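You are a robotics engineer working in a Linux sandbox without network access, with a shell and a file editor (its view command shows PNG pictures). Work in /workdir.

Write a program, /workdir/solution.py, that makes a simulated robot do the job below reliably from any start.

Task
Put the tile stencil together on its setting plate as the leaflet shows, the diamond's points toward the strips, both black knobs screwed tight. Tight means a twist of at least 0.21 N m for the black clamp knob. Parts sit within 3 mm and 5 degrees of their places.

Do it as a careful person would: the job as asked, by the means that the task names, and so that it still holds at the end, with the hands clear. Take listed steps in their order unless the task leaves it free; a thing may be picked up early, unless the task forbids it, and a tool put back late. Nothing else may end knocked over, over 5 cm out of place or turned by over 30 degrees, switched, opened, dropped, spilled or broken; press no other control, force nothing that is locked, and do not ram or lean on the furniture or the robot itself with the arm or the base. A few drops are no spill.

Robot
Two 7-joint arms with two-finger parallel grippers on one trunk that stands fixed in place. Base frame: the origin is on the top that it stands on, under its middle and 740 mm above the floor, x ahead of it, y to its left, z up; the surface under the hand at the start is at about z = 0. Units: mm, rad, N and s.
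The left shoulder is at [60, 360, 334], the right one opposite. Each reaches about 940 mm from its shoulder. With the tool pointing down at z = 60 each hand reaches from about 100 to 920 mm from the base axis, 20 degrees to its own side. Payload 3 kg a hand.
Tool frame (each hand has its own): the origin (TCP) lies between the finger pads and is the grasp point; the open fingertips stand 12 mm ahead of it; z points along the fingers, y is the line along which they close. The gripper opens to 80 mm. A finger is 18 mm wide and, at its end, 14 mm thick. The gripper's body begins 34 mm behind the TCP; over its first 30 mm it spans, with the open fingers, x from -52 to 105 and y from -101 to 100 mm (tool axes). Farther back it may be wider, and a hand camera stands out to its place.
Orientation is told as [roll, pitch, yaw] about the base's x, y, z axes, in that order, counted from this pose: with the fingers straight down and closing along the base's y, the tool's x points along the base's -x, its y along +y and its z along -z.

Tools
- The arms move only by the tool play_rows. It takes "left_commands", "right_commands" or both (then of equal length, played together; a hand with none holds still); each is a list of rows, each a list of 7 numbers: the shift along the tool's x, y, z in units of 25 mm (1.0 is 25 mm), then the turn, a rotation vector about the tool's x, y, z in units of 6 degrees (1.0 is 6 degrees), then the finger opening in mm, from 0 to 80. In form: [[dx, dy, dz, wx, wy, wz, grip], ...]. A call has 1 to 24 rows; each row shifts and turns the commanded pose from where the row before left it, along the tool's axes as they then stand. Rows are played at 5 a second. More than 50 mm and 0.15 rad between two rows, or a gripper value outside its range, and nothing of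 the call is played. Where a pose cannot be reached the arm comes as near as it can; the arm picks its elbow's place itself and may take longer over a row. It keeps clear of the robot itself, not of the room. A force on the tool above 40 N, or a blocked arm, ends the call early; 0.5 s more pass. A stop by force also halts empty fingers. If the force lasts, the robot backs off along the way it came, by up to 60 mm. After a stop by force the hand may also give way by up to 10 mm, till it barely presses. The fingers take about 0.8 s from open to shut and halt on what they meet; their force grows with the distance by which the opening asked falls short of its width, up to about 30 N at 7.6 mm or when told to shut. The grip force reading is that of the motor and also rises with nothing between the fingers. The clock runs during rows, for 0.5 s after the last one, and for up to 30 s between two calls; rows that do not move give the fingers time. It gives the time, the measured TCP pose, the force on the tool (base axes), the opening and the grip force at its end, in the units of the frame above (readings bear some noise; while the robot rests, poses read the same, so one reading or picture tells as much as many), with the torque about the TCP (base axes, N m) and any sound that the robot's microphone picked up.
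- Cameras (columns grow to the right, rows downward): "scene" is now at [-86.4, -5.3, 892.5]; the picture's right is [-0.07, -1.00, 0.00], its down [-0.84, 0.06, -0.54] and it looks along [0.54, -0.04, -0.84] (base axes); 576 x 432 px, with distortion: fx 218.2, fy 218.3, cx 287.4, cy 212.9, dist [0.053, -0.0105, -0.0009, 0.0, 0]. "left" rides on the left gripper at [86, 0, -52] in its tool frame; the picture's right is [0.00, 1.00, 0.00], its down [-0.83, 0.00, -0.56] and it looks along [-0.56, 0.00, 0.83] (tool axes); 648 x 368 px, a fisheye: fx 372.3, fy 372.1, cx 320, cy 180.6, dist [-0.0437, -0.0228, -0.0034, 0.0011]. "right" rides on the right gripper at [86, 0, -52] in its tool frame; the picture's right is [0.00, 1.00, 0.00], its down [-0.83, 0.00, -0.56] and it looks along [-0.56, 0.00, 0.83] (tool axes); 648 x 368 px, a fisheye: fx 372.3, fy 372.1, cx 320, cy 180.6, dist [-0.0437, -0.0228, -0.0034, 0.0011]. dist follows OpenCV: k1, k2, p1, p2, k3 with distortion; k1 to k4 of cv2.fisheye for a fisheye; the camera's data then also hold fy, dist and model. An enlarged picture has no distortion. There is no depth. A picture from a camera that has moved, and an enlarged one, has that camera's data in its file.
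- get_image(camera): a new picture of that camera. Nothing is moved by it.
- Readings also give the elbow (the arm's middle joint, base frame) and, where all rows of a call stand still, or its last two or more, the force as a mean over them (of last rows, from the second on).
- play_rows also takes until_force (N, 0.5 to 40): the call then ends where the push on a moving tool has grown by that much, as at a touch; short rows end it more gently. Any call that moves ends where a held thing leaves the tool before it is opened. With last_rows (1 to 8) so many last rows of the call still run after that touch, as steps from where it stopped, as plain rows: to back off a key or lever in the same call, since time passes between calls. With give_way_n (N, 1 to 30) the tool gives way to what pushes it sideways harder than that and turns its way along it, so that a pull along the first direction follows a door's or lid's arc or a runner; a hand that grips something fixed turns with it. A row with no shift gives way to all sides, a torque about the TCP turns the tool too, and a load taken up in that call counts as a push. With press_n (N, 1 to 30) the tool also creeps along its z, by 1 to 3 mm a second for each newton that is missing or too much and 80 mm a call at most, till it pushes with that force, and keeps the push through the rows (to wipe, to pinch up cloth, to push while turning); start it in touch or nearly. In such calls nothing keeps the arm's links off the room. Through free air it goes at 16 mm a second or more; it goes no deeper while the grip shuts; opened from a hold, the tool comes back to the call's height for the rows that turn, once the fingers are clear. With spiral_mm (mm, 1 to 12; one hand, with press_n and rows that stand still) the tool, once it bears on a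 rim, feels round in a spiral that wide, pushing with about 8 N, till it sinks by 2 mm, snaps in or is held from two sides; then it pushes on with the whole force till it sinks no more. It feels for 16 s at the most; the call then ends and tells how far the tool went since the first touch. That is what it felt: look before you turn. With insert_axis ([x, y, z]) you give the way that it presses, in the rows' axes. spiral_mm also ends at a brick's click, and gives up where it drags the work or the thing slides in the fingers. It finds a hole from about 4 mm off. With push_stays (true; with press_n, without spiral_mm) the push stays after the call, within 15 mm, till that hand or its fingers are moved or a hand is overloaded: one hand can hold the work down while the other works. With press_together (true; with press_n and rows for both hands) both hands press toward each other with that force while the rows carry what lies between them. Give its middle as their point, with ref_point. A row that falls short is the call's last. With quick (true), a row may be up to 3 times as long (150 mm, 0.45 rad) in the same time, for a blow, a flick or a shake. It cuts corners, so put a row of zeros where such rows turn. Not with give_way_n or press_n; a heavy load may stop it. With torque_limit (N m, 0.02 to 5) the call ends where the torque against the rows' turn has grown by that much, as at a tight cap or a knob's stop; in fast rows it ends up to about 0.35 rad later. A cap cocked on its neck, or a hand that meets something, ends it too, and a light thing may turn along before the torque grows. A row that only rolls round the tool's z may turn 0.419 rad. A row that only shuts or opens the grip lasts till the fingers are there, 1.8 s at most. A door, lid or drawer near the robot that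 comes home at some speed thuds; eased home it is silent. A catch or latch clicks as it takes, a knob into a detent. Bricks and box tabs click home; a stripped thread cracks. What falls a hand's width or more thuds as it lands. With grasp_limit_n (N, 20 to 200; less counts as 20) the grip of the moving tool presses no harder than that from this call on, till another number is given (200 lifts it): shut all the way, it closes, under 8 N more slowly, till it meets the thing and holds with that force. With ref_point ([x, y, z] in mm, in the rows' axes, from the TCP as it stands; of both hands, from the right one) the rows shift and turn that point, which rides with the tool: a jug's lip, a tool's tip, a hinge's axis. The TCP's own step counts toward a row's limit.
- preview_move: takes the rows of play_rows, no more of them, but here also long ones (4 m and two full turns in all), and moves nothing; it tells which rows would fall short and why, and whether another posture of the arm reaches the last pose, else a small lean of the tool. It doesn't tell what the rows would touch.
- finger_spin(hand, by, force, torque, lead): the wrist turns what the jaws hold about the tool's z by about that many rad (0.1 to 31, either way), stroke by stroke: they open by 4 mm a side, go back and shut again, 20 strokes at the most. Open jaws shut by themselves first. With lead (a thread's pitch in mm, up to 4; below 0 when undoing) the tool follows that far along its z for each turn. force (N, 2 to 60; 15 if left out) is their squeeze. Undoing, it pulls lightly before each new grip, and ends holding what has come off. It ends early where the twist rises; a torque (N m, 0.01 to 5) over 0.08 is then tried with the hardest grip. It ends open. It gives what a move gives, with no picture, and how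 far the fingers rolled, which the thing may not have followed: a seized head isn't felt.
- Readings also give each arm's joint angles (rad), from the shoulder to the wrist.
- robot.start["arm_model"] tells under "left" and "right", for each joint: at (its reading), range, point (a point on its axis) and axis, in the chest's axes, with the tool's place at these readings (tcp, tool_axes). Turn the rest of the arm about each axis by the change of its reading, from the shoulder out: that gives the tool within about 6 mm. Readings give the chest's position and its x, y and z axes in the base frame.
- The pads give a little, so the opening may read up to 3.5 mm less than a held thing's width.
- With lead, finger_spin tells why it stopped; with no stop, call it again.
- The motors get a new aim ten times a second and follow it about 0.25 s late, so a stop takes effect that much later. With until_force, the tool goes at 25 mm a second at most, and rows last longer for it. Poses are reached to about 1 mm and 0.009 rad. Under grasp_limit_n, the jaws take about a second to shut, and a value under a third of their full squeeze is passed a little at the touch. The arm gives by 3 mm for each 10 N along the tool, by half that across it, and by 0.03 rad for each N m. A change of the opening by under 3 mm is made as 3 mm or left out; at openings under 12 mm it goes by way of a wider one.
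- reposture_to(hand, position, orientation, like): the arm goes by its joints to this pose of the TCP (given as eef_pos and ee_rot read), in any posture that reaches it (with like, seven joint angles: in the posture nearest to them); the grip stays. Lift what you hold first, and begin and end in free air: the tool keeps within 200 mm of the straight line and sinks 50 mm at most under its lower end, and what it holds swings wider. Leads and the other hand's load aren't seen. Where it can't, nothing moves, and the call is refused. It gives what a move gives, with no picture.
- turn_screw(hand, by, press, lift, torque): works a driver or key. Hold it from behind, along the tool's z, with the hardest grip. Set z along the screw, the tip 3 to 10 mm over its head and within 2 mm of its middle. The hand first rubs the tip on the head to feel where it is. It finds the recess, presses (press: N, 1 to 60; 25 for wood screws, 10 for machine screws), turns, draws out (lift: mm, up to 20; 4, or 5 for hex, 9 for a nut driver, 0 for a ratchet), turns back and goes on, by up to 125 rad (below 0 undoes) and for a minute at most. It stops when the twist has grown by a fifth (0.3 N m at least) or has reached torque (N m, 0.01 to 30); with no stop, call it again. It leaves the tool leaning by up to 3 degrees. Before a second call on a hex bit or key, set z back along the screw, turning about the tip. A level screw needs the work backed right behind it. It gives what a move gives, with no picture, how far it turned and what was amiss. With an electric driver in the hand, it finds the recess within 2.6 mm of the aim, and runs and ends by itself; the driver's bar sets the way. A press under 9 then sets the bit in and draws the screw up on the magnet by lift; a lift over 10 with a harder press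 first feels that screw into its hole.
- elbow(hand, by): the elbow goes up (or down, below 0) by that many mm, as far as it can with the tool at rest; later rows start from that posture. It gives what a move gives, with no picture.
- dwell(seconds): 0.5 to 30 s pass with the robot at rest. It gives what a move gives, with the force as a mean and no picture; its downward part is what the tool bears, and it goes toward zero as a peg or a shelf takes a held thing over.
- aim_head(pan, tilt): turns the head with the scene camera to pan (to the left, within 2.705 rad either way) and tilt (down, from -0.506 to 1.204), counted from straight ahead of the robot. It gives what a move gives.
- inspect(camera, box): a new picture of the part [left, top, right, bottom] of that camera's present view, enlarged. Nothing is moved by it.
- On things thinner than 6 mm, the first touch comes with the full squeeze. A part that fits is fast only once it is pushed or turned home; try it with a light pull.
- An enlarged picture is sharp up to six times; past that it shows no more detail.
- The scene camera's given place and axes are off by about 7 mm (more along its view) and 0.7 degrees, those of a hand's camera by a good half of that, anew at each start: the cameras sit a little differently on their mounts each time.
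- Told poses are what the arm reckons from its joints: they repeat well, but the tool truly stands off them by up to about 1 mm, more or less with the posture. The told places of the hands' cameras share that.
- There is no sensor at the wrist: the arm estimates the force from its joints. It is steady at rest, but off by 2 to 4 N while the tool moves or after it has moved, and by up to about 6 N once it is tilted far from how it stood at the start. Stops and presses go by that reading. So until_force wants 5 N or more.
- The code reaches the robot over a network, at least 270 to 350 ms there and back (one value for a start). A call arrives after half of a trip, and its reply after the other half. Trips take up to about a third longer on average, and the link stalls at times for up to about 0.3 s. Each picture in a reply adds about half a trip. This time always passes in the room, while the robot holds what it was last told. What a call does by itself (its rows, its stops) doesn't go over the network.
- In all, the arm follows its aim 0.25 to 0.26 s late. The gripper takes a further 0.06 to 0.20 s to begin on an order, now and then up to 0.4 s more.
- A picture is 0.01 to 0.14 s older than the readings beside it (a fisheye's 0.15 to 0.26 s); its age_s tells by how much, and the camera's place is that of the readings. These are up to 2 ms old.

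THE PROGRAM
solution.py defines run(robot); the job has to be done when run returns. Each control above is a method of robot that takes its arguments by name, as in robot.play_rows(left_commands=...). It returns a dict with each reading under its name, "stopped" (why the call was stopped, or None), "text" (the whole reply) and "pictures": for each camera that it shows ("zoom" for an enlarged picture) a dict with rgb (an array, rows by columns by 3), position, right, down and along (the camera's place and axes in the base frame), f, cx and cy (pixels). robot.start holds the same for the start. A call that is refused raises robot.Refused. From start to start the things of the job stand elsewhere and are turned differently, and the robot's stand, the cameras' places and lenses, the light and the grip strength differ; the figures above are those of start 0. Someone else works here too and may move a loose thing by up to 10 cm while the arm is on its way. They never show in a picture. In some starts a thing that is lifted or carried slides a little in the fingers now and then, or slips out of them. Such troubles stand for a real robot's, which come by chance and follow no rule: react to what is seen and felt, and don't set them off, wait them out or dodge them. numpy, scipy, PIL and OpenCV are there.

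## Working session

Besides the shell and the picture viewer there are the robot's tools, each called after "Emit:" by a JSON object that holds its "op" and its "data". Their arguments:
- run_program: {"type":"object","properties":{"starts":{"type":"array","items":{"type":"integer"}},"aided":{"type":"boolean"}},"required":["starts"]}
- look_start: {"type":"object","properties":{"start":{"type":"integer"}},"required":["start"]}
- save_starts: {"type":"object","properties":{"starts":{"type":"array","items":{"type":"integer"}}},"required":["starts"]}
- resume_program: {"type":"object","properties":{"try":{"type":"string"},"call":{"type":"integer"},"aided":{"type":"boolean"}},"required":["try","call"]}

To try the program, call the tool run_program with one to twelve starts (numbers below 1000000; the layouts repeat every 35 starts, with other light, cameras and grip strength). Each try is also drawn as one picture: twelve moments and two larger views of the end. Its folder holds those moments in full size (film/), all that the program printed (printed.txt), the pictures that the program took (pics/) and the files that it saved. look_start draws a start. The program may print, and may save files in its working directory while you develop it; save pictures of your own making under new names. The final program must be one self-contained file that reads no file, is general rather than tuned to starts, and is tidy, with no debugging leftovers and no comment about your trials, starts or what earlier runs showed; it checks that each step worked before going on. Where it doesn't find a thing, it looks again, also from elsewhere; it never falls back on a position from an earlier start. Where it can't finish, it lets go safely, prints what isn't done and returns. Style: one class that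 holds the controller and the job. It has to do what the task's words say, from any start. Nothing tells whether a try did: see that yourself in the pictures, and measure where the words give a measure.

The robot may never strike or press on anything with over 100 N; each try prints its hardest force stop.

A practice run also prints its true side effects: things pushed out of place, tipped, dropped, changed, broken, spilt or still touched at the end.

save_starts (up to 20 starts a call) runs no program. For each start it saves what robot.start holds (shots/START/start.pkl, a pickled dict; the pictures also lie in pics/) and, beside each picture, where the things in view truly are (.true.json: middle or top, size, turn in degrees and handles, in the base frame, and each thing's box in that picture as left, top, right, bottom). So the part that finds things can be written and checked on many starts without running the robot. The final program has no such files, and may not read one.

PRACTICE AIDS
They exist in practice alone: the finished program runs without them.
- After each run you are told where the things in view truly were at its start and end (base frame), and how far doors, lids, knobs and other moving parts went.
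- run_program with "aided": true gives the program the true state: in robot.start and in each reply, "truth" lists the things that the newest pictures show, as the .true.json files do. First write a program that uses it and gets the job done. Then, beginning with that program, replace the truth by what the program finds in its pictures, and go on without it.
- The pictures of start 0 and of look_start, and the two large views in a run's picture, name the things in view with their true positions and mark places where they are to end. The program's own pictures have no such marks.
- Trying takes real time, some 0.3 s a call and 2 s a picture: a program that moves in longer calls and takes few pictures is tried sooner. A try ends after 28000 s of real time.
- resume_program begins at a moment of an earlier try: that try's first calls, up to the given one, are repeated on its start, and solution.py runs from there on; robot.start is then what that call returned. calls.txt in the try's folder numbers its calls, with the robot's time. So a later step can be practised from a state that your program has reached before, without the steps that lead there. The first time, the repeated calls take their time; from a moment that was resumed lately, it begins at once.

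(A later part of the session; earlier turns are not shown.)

View /workdir/v/a.png

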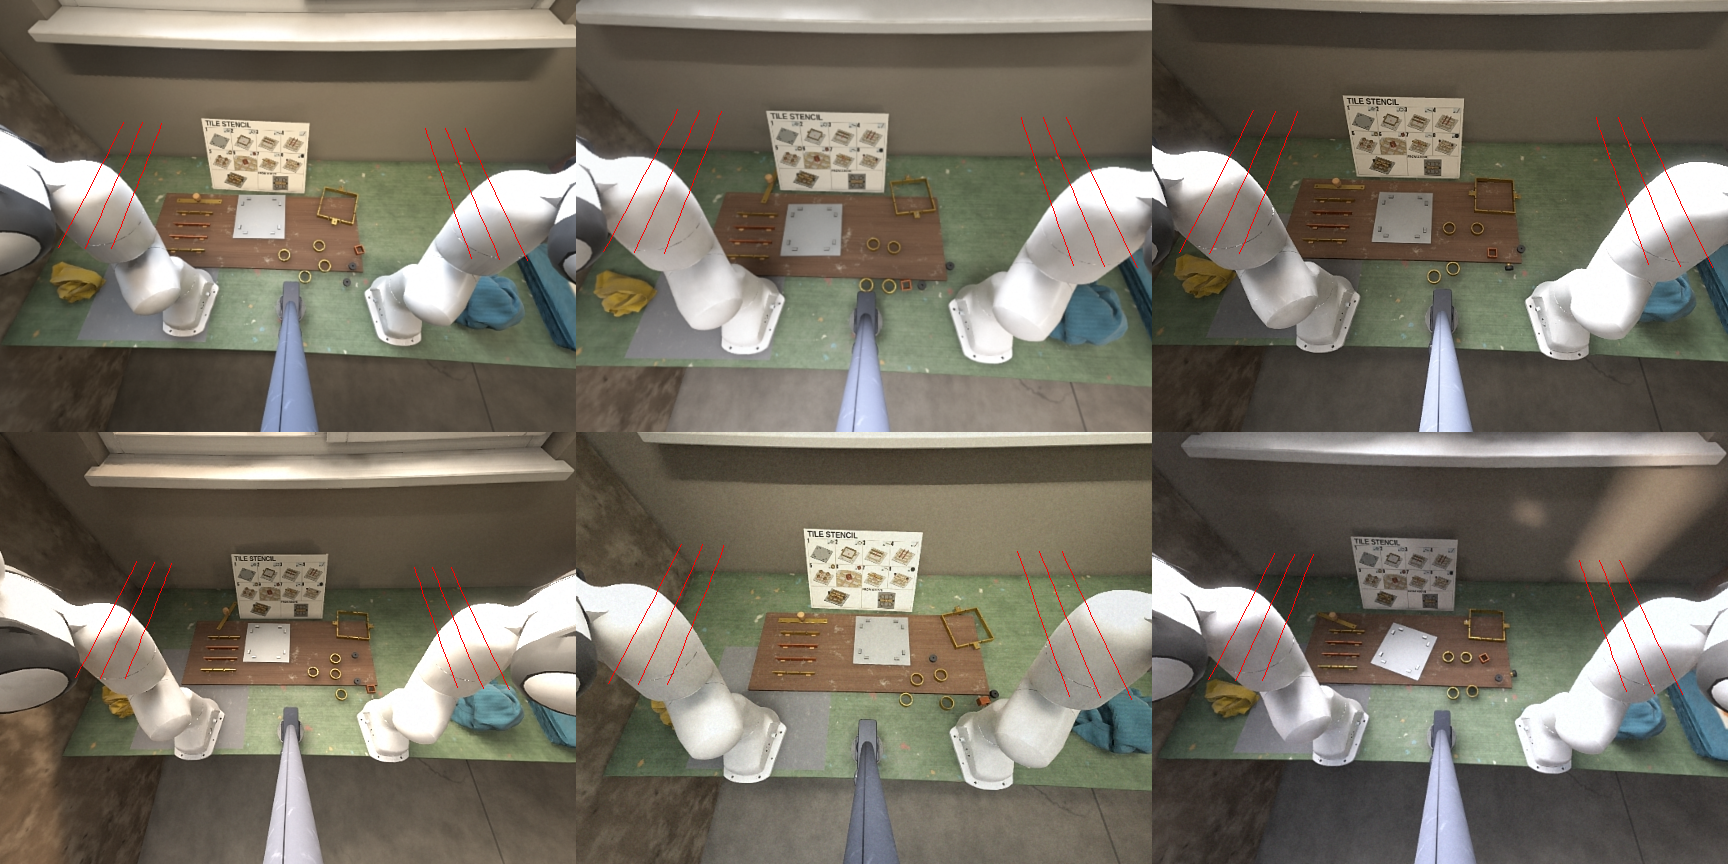

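```bash
cd /workdir && cat src/50_hand.py && cat src/60_ctrl.py
```

```text
# ---------------------------------------------------------------- the robot

HANDS = ('left', 'right')
CAMERA = pose((86.4, 0, -52), Rotation.from_matrix([[0, -0.827, -0.562], [1, 0, 0], [0, -0.562, 0.827]]).as_matrix())
PARKED = np.array([-2.35, -0.22, 0, 0.85, 0, 2.0, 0])
FOLDED = np.array([-0.9, -0.7, 0, 1.6, 0, 1.7, 0.1])   # on the way there, close over the arm's own base
READY = np.array([0.2, -0.45, 0, 2.4, 0, 1.19, 0.2])
HAND_BODY = [((-21, 21), (-101, 101), (-110, -34)), ((-52, -21), (-17, 17), (-82, -44)),
             ((70, 92), (-15, 15), (-82, -47)), ((30, 106), (-15, 15), (-95, -60)),
             ((-46, 46), (-46, 46), (-230, -100))]
CUBE = np.array(list(itertools.product((0, 1), repeat=3)))


def finger_boxes(opening):
    boxes = []
    for side in (-1, 1):
        for half, inner, outer, zs in ((9, 0, 14, (-6, 12)), (10, 4, 21, (-15, -6)), (10.5, 10, 26, (-34, -15))):
            boxes.append(((-half, half), sorted(side * (opening / 2 + np.array([inner, outer]))), zs))
    return boxes


def hand_boxes(opening):
    return np.array(HAND_BODY + finger_boxes(opening), float)


def box_corners(boxes):
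    return (boxes[:, None, :, 0] + CUBE * (boxes[:, None, :, 1] - boxes[:, None, :, 0])).reshape(-1, 3)


def finger_triangles(tool, opening):
    faces = np.array([face for box in finger_boxes(opening) for face in block(*box)])
    return apply(tool, np.r_[faces[:, :3], faces[:, [0, 2, 3]]])


def box_distance(points, boxes):
    """From the nearest of the points to the nearest of the boxes; below zero inside."""
    middle, half = (np.float32(side).T[..., None] for side in (boxes.mean(2), np.ptp(boxes, axis=2) / 2))
    beyond = np.abs(np.ascontiguousarray(points.T, np.float32)[:, None] - middle) - half
    deepest = beyond.max(0).min()
    return deepest if deepest < 0 else np.sqrt((np.maximum(beyond, 0) ** 2).sum(0).min())


def tool_at(place, yaw=0.0, lean=0.0):
    """A tool pose that points down; a lean above zero lifts the camera's side."""
    return pose(place, turn(Z * yaw) @ turn(Y * lean) @ TOOL_DOWN)


def aimed(arm, spot, yaw, lean, distance):
    """The tool pose whose camera looks at a spot. Its yaw counts from the arm's heading."""
    heading = np.angle(complex(*(spot[:2] - arm.points[0, :2])))
    tool = tool_at((0, 0, 0), heading + yaw * arm.axes[0, 2], lean)
    tool[:3, 3] = spot - apply(tool @ CAMERA, Z * distance)
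    return tool


def most_varied(tools, count):
    """A few of the poses that differ as much as possible, in their given order."""
    chosen = []
    for _ in tools[:count]:
        gaps = [min((np.dot(apart(tool, tools[i]), (0.005, 1)) for i in chosen), default=0) for tool in tools]
        chosen.append(np.argmax(gaps))
    return [tools[i] for i in sorted(chosen)]


def backed(tool, distance):
    return tool @ pose(-Z * distance)


def down_of(tool):
    """The downward direction in the tool's axes."""
    return (-tool[2, :3]).tolist()


def stops_along(start, path, stride, swing=0.14):
    """The poses of a path from its start on, with more of them put in to keep the steps short."""
    stops = [start]
    for goal in path:
        distance, angle = apart(start, goal)
        count = int(max(1, np.ceil(distance / stride), np.ceil(angle / swing)))
        stops += [blend(start, goal, (i + 1) / count) for i in range(count)]
        start = goal
    return stops


def rows_through(stops, grip):
    steps = [inv(a) @ b for a, b in zip(stops, stops[1:])]
    return [[*(step[:3, 3] / 25).tolist(), *(turn_of(step) / np.radians(6)).tolist(), float(grip)] for step in steps]


def forward(arm, joints):
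    """The tool's pose, the joints' axes and a point on each axis."""
    chain, axes, points = np.eye(4), [], []
    for axis, point, angle in zip(arm.axes, arm.points, joints - arm.zero):
        axes.append(chain[:3, :3] @ axis)
        points.append(chain[:3, :3] @ point + chain[:3, 3])
        rotation = turn(axis * angle)
        chain = chain @ pose(point - rotation @ point, rotation)
    return chain @ arm.tool, np.array(axes), np.array(points)


def solve(arm, goal, joints):
    """Joint angles near the given ones that reach a pose with the elbow up, or None."""
    low, high = arm.limits.T + np.array([[1], [-1]]) * (0.1, 0.1, 0.1, 0.025, 0.1, 0.06, 0.12)
    for attempt in range(25):
        tool, axes, points = forward(arm, joints)
        miss = np.r_[(goal[:3, 3] - tool[:3, 3]) / 300, cv2.Rodrigues(goal[:3, :3] @ tool[:3, :3].T)[0].ravel()]
        if attempt > 1 and np.abs(miss).max() < 2e-3:
            return joints
        jacobian = np.r_[np.cross(axes, tool[:3, 3] - points).T / 300, axes.T]
        drift = -joints * (0, 0, 0.4, 0, 0, 0, 0) * (attempt < 5)
        step = drift + jacobian.T @ np.linalg.solve(jacobian @ jacobian.T + 5e-4 * np.eye(6), miss - jacobian @ drift)
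        joints = np.clip(joints + step * min(1, 0.5 / (np.abs(step).max() + 1e-9)), low, high)
    return None


def posture(arm, goal):
    """Joint angles that reach a pose, found without regard to where the arm is now, or None."""
    heading = np.angle(complex(*(goal[:2, 3] - 200 * goal[:2, 2] - arm.points[0, :2])))
    seed = np.array([heading * arm.axes[0, 2], 0.2, 0, 2.1, 0, 0.85, 0])
    tool, axes, _ = forward(arm, seed)
    change = tool[:3, :3].T @ goal[:3, :3]
    roll = np.arctan2(change[1, 0] - change[0, 1], change[0, 0] + change[1, 1]) * np.sign(axes[6] @ tool[:3, 2])
    middle = arm.limits[6].mean()
    seed[6] = (roll - middle + np.pi) % (2 * np.pi) - np.pi + middle
    return solve(arm, goal, np.clip(seed, *arm.limits.T))


# ---------------------------------------------------------------- how the parts are held and where they go

def seats(xy, z, yaws):
    return [[flat(x, y, z, yaw) for yaw in np.radians(yaws)] for x, y in xy]


TABLE = (380, 50, 0), (310, 570)   # the middle and the half-size of the part of the table that is searched
ROOM = 700.0                       # hand and wrist go no farther ahead or aside than this, for the walls
STRADDLE = 18.0                    # the fingers open this much wider than a part
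RUN_UP = 45.0                      # the hand comes this far along its own axis to a grasp
FINGERTIP = 12.0
EMPTY = 1.2                        # shut fingers that read less than this hold nothing
STEEP = 2.2                        # the least angle between the tool's z and the vertical at a grasp
TWIST = 0.35                       # N m on a knob, well over the 0.21 that counts as tight
ROUND = range(0, 360, 15)
FRAME_HOLDS = [((0, y, 16), (0, 0, 0), 0) for y in (-73, 73)]
STRIP_HOLDS = [((0, 0, 14), (-4, 0, 7.5), 0)] + [((x, 0, 18.5), (0, 0, 7.5), 1.5) for x in (50, -50)]
RING_HOLDS = [((0, 0, 17.5), (0, 0, 7.5), 0), ((0, 0, 11), (0, 0, 3), 2)]
DIAMOND_HOLDS = RING_HOLDS + [((0, 0, 13), (0, 0, 16), 3), ((0, 0, 16), (-12, 0, 12), 4), ((0, 0, 16), (12, 0, 12), 4)]
KNOB_HOLDS = [((0, 0, 13.5), (0, 0, 6), 0), ((0, 0, 15), (0, 0, 8.5), 1), ((0, 0, 10.5), (0, 0, 7), 1.5),
              ((0, 0, 12), (5, 0, 8), 2), ((0, 0, 12), (-5, 0, 8), 2)]
CELL_RESTS = {0: 0, 15: 1, 30: 2.5, 90: 8}

# The leaflet's steps, in order.
# width: across the pads. yaws: the turns of the hand, in degrees, in which the part can be held.
# holds: a point of the part, the point between the pads that goes there, and a cost.
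# rests: the tilts, in degrees, at which it may be put down, and their costs.
# seats: for each part of the kind, its equivalent poses on the plate or in the frame.
# entry: its height over the seat at the first touch. release: the greatest height at which it may be let go.
# slack: how far short of the height of release it may stop when it has found its seat.
PARTS = {
    'frame': Record(width=4, yaws=(0, 180), holds=FRAME_HOLDS, rests={0: 0},
                    seats=seats([(0, 0)], PLATE_TOP, range(0, 360, 90)), entry=8, release=0, slack=4.5),
    'brass strip': Record(width=3, yaws=(0, 180), holds=STRIP_HOLDS, rests={0: 0},
                          seats=seats([(0, STRIP_AT), (0, -STRIP_AT)], 0, (0, 180)),
                          entry=HEIGHT, release=7, slack=5),
    'copper strip': Record(width=3, yaws=(0, 180), holds=STRIP_HOLDS, rests={0: 0},
                           seats=seats([(STRIP_AT, 0), (-STRIP_AT, 0)], 0, (90, 270)),
                           entry=HEIGHT, release=4, slack=4),
    'ring': Record(width=44, yaws=ROUND, holds=RING_HOLDS, rests=CELL_RESTS,
                   seats=seats(itertools.product((CELL_AT, -CELL_AT), repeat=2), 0, ROUND),
                   entry=HEIGHT, release=17, slack=3),
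    'diamond': Record(width=31, yaws=range(0, 360, 90), holds=DIAMOND_HOLDS, rests=CELL_RESTS,
                      seats=seats([(0, 0)], 0, range(45, 360, 90)), entry=HEIGHT, release=17, slack=3),
    'handle': Record(width=28, yaws=range(0, 360, 30), holds=[((0, 0, 35), (0, 0, 3), 0)], rests={0: 0, 15: 1, 90: 8},
                     seats=seats([(0, 0)], HEIGHT, (0, 180)), entry=STUD_TOP - HEIGHT, release=0, slack=6),
    'knob': Record(width=27.5, yaws=ROUND, holds=KNOB_HOLDS, rests={0: 0, 15: 1, 90: 8, 105: 9, 180: 16},
                   seats=seats([(STUD_AT, 0), (-STUD_AT, 0)], HEIGHT + BAR, ROUND),
                   entry=STUD_TOP - HEIGHT - BAR, release=0, slack=10)}


def proper_grasps(thing):
    """The ways to hold a part by the faces meant for it: the tool's pose in the part's axes, and a cost."""
    part = PARTS[thing.kind]
    leans = np.arange(-172.5, 181, 7.5) if len(part.rests) > 1 else np.arange(-45, 46, 7.5)
    for (spot, pad, cost), yaw, lean in itertools.product(part.holds, np.radians(part.yaws), leans):
        cost += min(abs(lean), 45) / 30 + 2 * (lean % 15 > 0) + (abs(np.cos(yaw)) if thing.kind == 'handle' else 0)
        yield tool_at(spot, yaw, np.radians(lean)) @ pose(-np.array(pad)), cost


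def makeshift_grasps(thing):
    """Other ways to pick a part up: a strip by pinching it anywhere, a small part however it lies."""
    if 'strip' in thing.kind:
        foot = centre_of(thing) - Z * (np.abs(thing.pose[2, 1:3]) @ (1.5, HEIGHT / 2))
        leans, rises = np.arange(-0.75, 0.8, 0.125), (9, 4, 1.2) if abs(thing.pose[2, 2]) > 0.88 else (-2, 1.2, 4)
        for x, rise, yaw, lean in itertools.product(np.linspace(-66, 66, 13), rises, (0, np.pi), leans):
            corner = tool_at(foot + x * thing.pose[:3, 0] + Z * rise, yaw_of(thing.pose) + yaw, lean)
            cost = abs(lean) * (8 + abs(x) / 4) + abs(abs(x) - 50) / 8 + 2 * (x * np.cos(yaw) > 0)
            cost += 2 * abs(rise - rises[0])
            if foot[2] + rise < centre_of(thing)[2] + 0.5:
                yield inv(thing.pose) @ corner @ pose((9 * np.sign(lean), 0, -FINGERTIP)), cost
    elif thing.model.radius < 30:
        leans = np.radians((0, 15, 25, 32, 38, 45, 51))
        rises = [rise for rise in (2, 5, 8, 12.5, 14) if rise < np.ptp(thing.model.corners @ thing.pose[2, :3]) / 2 - 1]
        for rise, aside, yaw, lean in itertools.product(rises, (0, -6, 6), np.radians(ROUND), {*leans, *-leans}):
            grasp = inv(thing.pose) @ tool_at(centre_of(thing) + Z * rise, yaw, lean) @ pose((aside, 0, -8))
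            yield grasp, rise / 3 + abs(aside) / 2 + 8 * abs(grasp[2, 1]) * norm(grasp[:2, 1])


def width_in(kind, grasp):
    """The width of a part between the pads."""
    if kind in ('frame', 'handle'):
        return PARTS[kind].width
    return np.ptp(MODELS[kind].corners @ grasp[:3, 1])


def by_edges(kind, grasp):
    return 'strip' in kind and abs(grasp[1, 1]) < 0.99


def can_seat(kind, grasp):
    """A knob has to lie on the tool's axis to be turned. The end of a strip has to be in the camera's sight."""
    if kind == 'knob':
        return grasp[2, 2] < -0.998 and norm(grasp[:2, 3]) < 1.8
    if 'strip' in kind:
        return abs(grasp[0, 3]) < 18 and grasp[2, 2] < 0 and not by_edges(kind, grasp)
    return abs(grasp[2, 1]) < 0.15 and width_in(kind, grasp) < PARTS[kind].width + 4


def lookouts(arm, thing, tool=None):
    """Poses from which a hand sees a part, first those near the tool's pose. A strip has to be seen from its side."""
    centre, upright_strip = centre_of(thing), 'strip' in thing.kind and abs(thing.pose[2, 2]) > 0.88
    poses = []
    if tool is not None and upright_strip:
        poses = [tool @ pose(apply(inv(tool), centre) - (-35, side, 125)) for side in (70, -70)]
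    elif tool is not None:
        poses = [backed(tool, 75)]
    for lean, yaw in itertools.product((0, -0.3, 0.5), (0, 0.8, -0.8, 1.6, -1.6, -2.4, 3.1)):
        poses.append(aimed(arm, centre, yaw, lean, 170 + thing.model.radius / 2))
    for lookout in poses:
        sight = unit(apply(inv(thing.pose) @ lookout, CAMERA[:3, 3]) - thing.model.centre)
        if not upright_strip or abs(sight[1]) > 0.3:
            yield lookout


def canonical(kind, place):
    """Of the poses that look alike, the one that is nearest to upright and has a level y axis."""
    if kind in ('ring', 'diamond') and place[2, 2] < 0:
        place = place @ OVERTURNED
    if kind in ('ring', 'knob'):
        place = place @ flat(0, 0, 0, np.arctan2(place[2, 1], place[2, 0]))
    if 'strip' in kind and tilt_of(place) < 0.3:
        place = place @ pose(rotation=turn(-X * np.arcsin(place[2, 1])))
    return place


def corner_misses(model, place, home):
    """How far the corners of a part stand from where they are at home, in the axes of home."""
    return apply(inv(home) @ place, model.corners) - model.corners


class StencilJob:
    """Controls the arms and cameras, and does the job.

    A step that goes wrong raises a RuntimeError; the hands are then freed, and it is tried again after a fresh look.
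    """

    def __init__(self, robot):
        self.robot = robot
        self.state = robot.start
        self.arms = {}
        for hand in HANDS:
            model, chest = robot.start['arm_model'][hand], np.array(robot.start['chest position'])
            self.arms[hand] = Record(
                axes=unit(np.array(model['axis'])), points=model['point'] + chest, zero=np.array(model['at']),
                limits=np.array(model['range']), tool=pose(model['tcp'] + chest, np.array(model['tool_axes']).T),
                at=self.told_pose(hand), grip=80.0, parked=False,    # as last commanded
                mount=np.eye(4),                                     # corrects the told pose of the hand's camera
                tints=[],                                            # of the board, in that camera's pictures
                load=None, hold=None, first_hold=None)               # the held part and its pose in the tool's axes
        self.things = []             # all that is known to be on the table
        self.tried = []              # the grasps so far, so that the next try differs
        self.fallen = None           # a part that has just left the fingers
        self.scene_fix = np.eye(4)   # corrects the told pose of the scene camera

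    # ------------------------------------------------------------ the world as it is known

    def thing(self, kind):
< truncated lines 289-426 >
            arc = [forward(arm, joints)[0] for joints in np.linspace(first, last, 25)]
            count = int(np.ceil(sum(np.max(np.divide(apart(a, b), (36, 0.125))) for a, b in zip(arc, arc[1:]))))
            arc = [forward(arm, joints)[0] for joints in np.linspace(first, last, count + 1)[1:-1]]
            chord = np.linspace(ends[0][:3, 3], ends[1][:3, 3], count + 1)[1:-1]
            for pull in (0, 0.5, 1):
                path = [pose((spot - tool[:3, 3]) * (pull, pull, 1)) @ tool for tool, spot in zip(arc, chord)]
                if all(is_free(tool) and self.trunk_gap(tool) > 0 for tool in path):
                    if not pull or all(posture(arm, tool) is not None for tool in path):
                        return ends[:int(height > arm.at[2, 3])] + path + ends[1:1 + int(height > goal[2, 3])] + [goal]
        return None

    def travel(self, hand, goal, onward=()):
        """Takes the tool to a goal from which it can go onward; tells whether there was a way."""
        if self.trunk_gap(goal) < 0 or posture(self.arms[hand], goal) is None:
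            return False
        self.wake(hand)
        path = self.route(hand, goal)
        if path is None or not self.in_reach(hand, path + list(onward)):
            return False
        self.move(hand, path, rest=2)
        if abs(np.prod(np.sin(self.joints(hand)[1:3]))) > 0.3:
            self.state = self.robot.elbow(hand=hand, by=200)
        return True

    def park(self, hand):
        """Swings an arm out of the way and out of the scene camera's sight."""
        arm = self.arms[hand]
        if not arm.parked:
            path = self.route(hand, forward(arm, READY)[0])
            if path is None or not self.in_reach(hand, path):
                path = [raised(arm.at, max(0, 330 - arm.at[2, 3]))]
            self.move(hand, path)
        self.reposture(hand, PARKED)

    def wake(self, hand):
        """Makes this the arm that works, with the other one parked."""
        for other in HANDS:
            if other != hand and not self.arms[other].load:
                self.park(other)
        if self.arms[hand].parked:
            self.reposture(hand, READY)
            self.arms[hand].parked = False

    # ------------------------------------------------------------ looking

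    def look(self, hand):
        """A view from a hand's camera. Its told place is steadier than the tool's own reading."""
        arm = self.arms[hand]
        picture = self.robot.get_image(camera=hand)['pictures'][hand]
        told = camera_of(picture)
        tool = told @ inv(CAMERA)
        view = make_view(picture, told @ arm.mount, [finger_triangles(tool, self.state[hand + '_opening'])])
        arm.tints.append(wood_tint(view, GROUND[norm(GROUND - centre_of(self.thing('plate')), axis=1) > 150]))
        view.hand, view.tool, view.wood = hand, tool, np.median(arm.tints, 0)
        arm.at = blend(arm.at, tool, 0.7)
        return view

    def settled(self, kind, place, eye, limit):
        """Slides a pose along the line of sight, by limit at most, until it rests on the ground."""
        ray = eye - apply(place, MODELS[kind].centre)
        shifts = np.outer(np.arange(-limit, limit, 0.25), ray / ray[2])
        heights = self.over_ground(apply(place, thinned(MODELS[kind].edge, 300)) + shifts[:, None])
        first = np.argmax(np.quantile(heights, 0.02, axis=1) > -0.1)
        return canonical(kind, pose(shifts[first] * (first > 0)) @ place)

    def scene_views(self):
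        """The scene camera's whole picture, and a finer one of the table in front of the robot."""
        for hand in HANDS:
            self.park(hand)
        self.state = self.robot.aim_head(pan=0.03, tilt=1.08)
        picture = self.robot.get_image(camera='scene')['pictures']['scene']
        whole = make_view(picture, self.scene_fix @ camera_of(picture))
        tiles = []
        for y in (430, 60, -310):
            spots = project(whole, np.array([(x, y + dy, 0) for x in (70, 690) for dy in (-170, 170)]))
            box = np.clip([spots.min(0), spots.max(0)], 0, whole.size).round().astype(int).ravel().tolist()
            tiles.append(self.robot.inspect(camera='scene', box=box)['pictures']['zoom'])
        views = whole, make_view(stitched(tiles), whole.camera)
        for view in views:
            view.wood = wood_tint(view, GROUND)
        return views

    def find_bench(self):
        """Finds the board, the plate and the leaflet, sets the cameras right by them, and finds the parts."""
        self.scene_fix = np.eye(4)
        whole, fine = self.scene_views()
        board = find('board', fine, [], *TABLE, floors=(0.0,))
        plate = find('plate', fine, [], *TABLE, floors=(BOARD_TOP,))
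        if min(board.score, plate.score) < 0.4:
            raise RuntimeError('the board and the setting plate were not found')
        seen = fit(MODELS['board'], board.pose, [fine], [], 3, (10, 10, 15, 0.03, 0.03, 0.05)).pose
        levelled = flat(*seen[:2, 3], 0, yaw_of(seen)) @ inv(seen)
        self.things = [new_thing('board', levelled @ seen)]
        self.things.append(new_thing('plate', self.settled('plate', levelled @ plate.pose, fine.eye, 30)))
        leaflet = find('leaflet', whole, [], (620, 50, 0), (200, 500), floors=(0.0,))
        if leaflet.score > 0.4:
            self.things.append(new_thing('leaflet', levelled @ leaflet.pose))
        rough = self.thing('plate').pose
        for hand in HANDS:
            self.calibrate(hand)
        exact = self.thing('plate').pose
        if not alike(rough, exact, 30, 0.08):
            raise RuntimeError('the setting plate has been moved')
        shift = flat(*exact[:2, 3], 0, yaw_of(exact)) @ inv(flat(*rough[:2, 3], 0, yaw_of(rough)))
        for thing in self.resting(self.thing('plate')):
            thing.pose = shift @ thing.pose
        self.scene_fix = shift @ levelled
        fine.camera = self.scene_fix @ fine.camera
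        fine.eye = fine.camera[:3, 3]
        self.take_stock(fine)
        self.things += [new_thing('holder', t.pose) for t in self.things if 'strip' in t.kind and tilt_of(t.pose) < 0.5]

    def calibrate(self, hand):
        """Finds how a hand's camera sits on its mount, from several views of the plate."""
        arm, plate = self.arms[hand], self.thing('plate')
        tools = [aimed(arm, centre_of(plate), yaw, lean, distance) for yaw in np.arange(1.8, -2.5, -0.6)
                 for lean, distance in ((-0.5, 260), (-0.3, 290), (0, 220), (0.15, 190), (0.35, 240))]
        tools = [tool for tool in tools if self.tool_cost(hand, tool, arm.grip, self.things) < 2.5]
        sights = []
        for tool in most_varied(tools, 7) + tools:
            if len(sights) < 7 and self.travel(hand, tool):
                view = self.look(hand)
                found = find('plate', view, [], centre_of(plate), 130, floors=(BOARD_TOP,))
                if found.score > 0.4:
                    seen = fit(plate.model, found.pose, [view], [], 1.5, (8, 8, 8, 0.03, 0.03, 0.03)).pose
                    quarters = np.round((yaw_of(plate.pose) - yaw_of(seen)) / (np.pi / 2))
                    sights.append((view.tool @ CAMERA, inv(view.camera) @ seen @ flat(0, 0, 0, quarters * np.pi / 2)))
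        if len(sights) < 4:
            raise RuntimeError(f'the {hand} camera did not see the setting plate')

        def misses(unknowns):
            mount, place = pose(unknowns[:3], turn(unknowns[3:6])), flat(*unknowns[6:8], BOARD_TOP, unknowns[8])
            return np.concatenate([offset(place, camera @ mount @ seen, Z * 6) * (1, 1, 1, 80, 80, 120)
                                   for camera, seen in sights] + [unknowns[:3] / 20])

        start = np.r_[np.zeros(6), plate.pose[:2, 3], yaw_of(plate.pose)]
        best = least_squares(misses, start, loss='soft_l1', f_scale=0.5, x_scale='jac').x
        if np.abs(misses(best)).max() > 6:
            raise RuntimeError(f'the views of the {hand} camera do not agree')
        arm.mount = pose(best[:3], turn(best[3:6]))
        plate.pose = flat(*best[6:8], BOARD_TOP, best[8])

    def shift_assembly(self, base, place):
        """Gives the plate or the frame a new pose, and moves the parts that it holds along with it."""
        change = place @ inv(base.pose)
        for thing in self.things:
            if thing is base or thing.seat:
                thing.pose = change @ thing.pose

    def refind_plate(self, view):
        """Looks whether the plate has been moved."""
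        plate, fits = self.thing('plate'), []
        roughs = [propose(kind, view, [], centre_of(plate), 200, (BOARD_TOP,))[:10] for kind in ('plate', 'frame')]
        for rough in itertools.chain([plate.pose], *roughs):
            rough = rough @ flat(0, 0, 0, np.round(yaw_of(inv(rough) @ plate.pose) / (np.pi / 2)) * np.pi / 2)
            cover = [apply(rough @ inv(plate.pose), part) for part in obstacles(t for t in self.things if t.seat)]
            fits.append(measure(plate.model, rough, view, cover, 8, leeway('plate', rough)))
        found = max(fits, key=lambda found: found.score)
        place = flat(*self.settled('plate', found.pose, view.eye, 30)[:2, 3], BOARD_TOP, yaw_of(found.pose))
        if found.score > 0.4 and not alike(plate.pose, place, 5, 0.04):
            self.shift_assembly(plate, place)

    def take_stock(self, view):
        """Finds all loose parts afresh in a view of the whole table."""
        self.things, self.fallen = [t for t in self.things if t.seat or t.kind not in PARTS], None
        for kind in sorted(PARTS, key=lambda kind: -MODELS[kind].radius):
            for _ in self.open_seats(kind):
                found = find(kind, view, self.things, *TABLE)
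                if found.score < 0.4:
                    break
                self.things.append(new_thing(kind, self.settled(kind, found.pose, view.eye, 30)))

    def survey(self):
        view = self.scene_views()[1]
        self.refind_plate(view)
        self.take_stock(view)

    def sightings(self, thing, view, span):
        homes = [home for home in self.homes(thing.kind) if norm(home[:2, 3] - thing.pose[:2, 3]) < span]
        known = self.resting(thing)
        found = matches(thing.kind, view, known, centre_of(thing), span, (6.0, 35.0), [thing.pose, *homes])
        if 'strip' in thing.kind and found[0].score:
            place = found[0].pose @ OVERTURNED
            turned = measure(thing.model, place, view, obstacles(known), 4, leeway(thing.kind, place))
            turned.score = 0.98 * found[0].score * turned.met / found[0].met
            found.insert(int(turned.score < found[0].score), turned)
        return found

    def observe(self, thing, view):
        """Measures a part afresh if a view happens to show it well."""
        found = self.sightings(thing, view, 15)[0]
        if found.score > 0.5 and found.share > 0.3:
            thing.pose = self.settled(thing.kind, found.pose, view.eye, 2.5)

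    def locate(self, thing, view):
        """Measures a loose part from close by, and from a second side too if it is seen badly or lies askew."""
        found = self.sightings(thing, view, 25)
        if found[0].score < 0.55:
            found = self.sightings(thing, view, 130)
        best = found[0]
        if best.score > 0.25 or best.met > 0.6:   # glare may take the colour away, but leaves most edges
            thing.pose = best.pose
            grounded = abs(self.over_ground(apply(thing.pose, thing.model.edge)).min()) < 3
            if best.score < 0.55 or best.share < 0.3 or not grounded or self.on_plate(thing):
                second = self.view_of(thing, earlier=view)
                places = [f.pose for f in found[:2] + self.sightings(thing, second, 60)[:2] if f.score]
                best = measure_twice(thing.model, places, [view, second], obstacles(self.resting(thing)))
        if best.score < (0.48 if thing.kind == 'knob' and self.on_plate(thing) else 0.38):   # shadows mimic knobs
            self.forget(thing)
            raise RuntimeError(f'the {thing.kind} is not where it was')
        thing.pose = self.settled(thing.kind, best.pose, view.eye, 2.5)

    def hands_for(self, spot):
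        """The hands, first the one that is awake, unless the other is much nearer to a spot."""
        return sorted(HANDS, key=lambda h: norm(self.arms[h].points[0, :2] - spot[:2]) + 400 * self.arms[h].parked)

    def view_of(self, thing, hand=None, tool=None, earlier=None):
        """A close view of a part, best by a hand that is to hold it at the given pose, or unlike an earlier view."""
        centre = centre_of(thing)
        hands = [hand] * bool(hand) + self.hands_for(centre)
        for likeness, hand in itertools.product((0.8, 0.93, 1.1) if earlier else (1.1,), hands):
            self.arms[hand].grip = 80.0
            for lookout in lookouts(self.arms[hand], thing, tool):
                sight = unit(apply(lookout, CAMERA[:3, 3]) - centre)
                if (not earlier or sight @ unit(earlier.eye - centre) < likeness) and self.travel(hand, lookout):
                    return self.look(hand)
        self.forget(thing)
        raise RuntimeError(f'found no way to look at the {thing.kind}')

    def check_on(self, thing):
        """Tells whether a close look finds a part. If not, it is forgotten."""
        return self.attempt(lambda: self.locate(thing, self.view_of(thing)))

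    def gaze(self, spot):
        """A wide view of a place from a hand that need not cross over to the other arm's side for it, or None."""
        for hand in self.hands_for(spot):
            arm = self.arms[hand]
            arm.grip = 80.0
            for lean, yaw in itertools.product((0, -0.3), (0, 1.0, -1.0)):
                if abs(spot[1] - arm.points[0, 1]) < 700 and self.travel(hand, aimed(arm, spot, yaw, lean, 260)):
                    return self.look(hand)
        return None

    def scan(self, kind, spot):
        """Looks round a place for a part. Unless that place is near it, the plate with its shadows is left out."""
        view, plate = self.gaze(spot), self.thing('plate')
        lid = [new_thing('lid', plate.pose)] if norm(spot - centre_of(plate)) > 150 else []
        found = view and find(kind, view, self.things + lid, spot, 160, (6.0, 35.0), self.homes(kind))
        if found and found.score > 0.38:
            self.things.append(new_thing(kind, self.settled(kind, found.pose, view.eye, 5)))
            self.check_on(self.things[-1])

    def search(self, kind):
        """Looks for a missing part with the scene camera, then with the hands from place to place."""
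        self.survey()
        for thing in self.loose(kind):
            self.check_on(thing)
        spots = [(x, y, 0) for y in (50, 270, 490, -170, -390) for x in (350, 170, 530)]
        for spot in [centre_of(self.thing('plate')), *np.array(spots)]:
            if self.is_missing(kind):
                self.attempt(self.scan, kind, spot)
        if not self.loose(kind):
            raise RuntimeError(f'found no {kind}')
```

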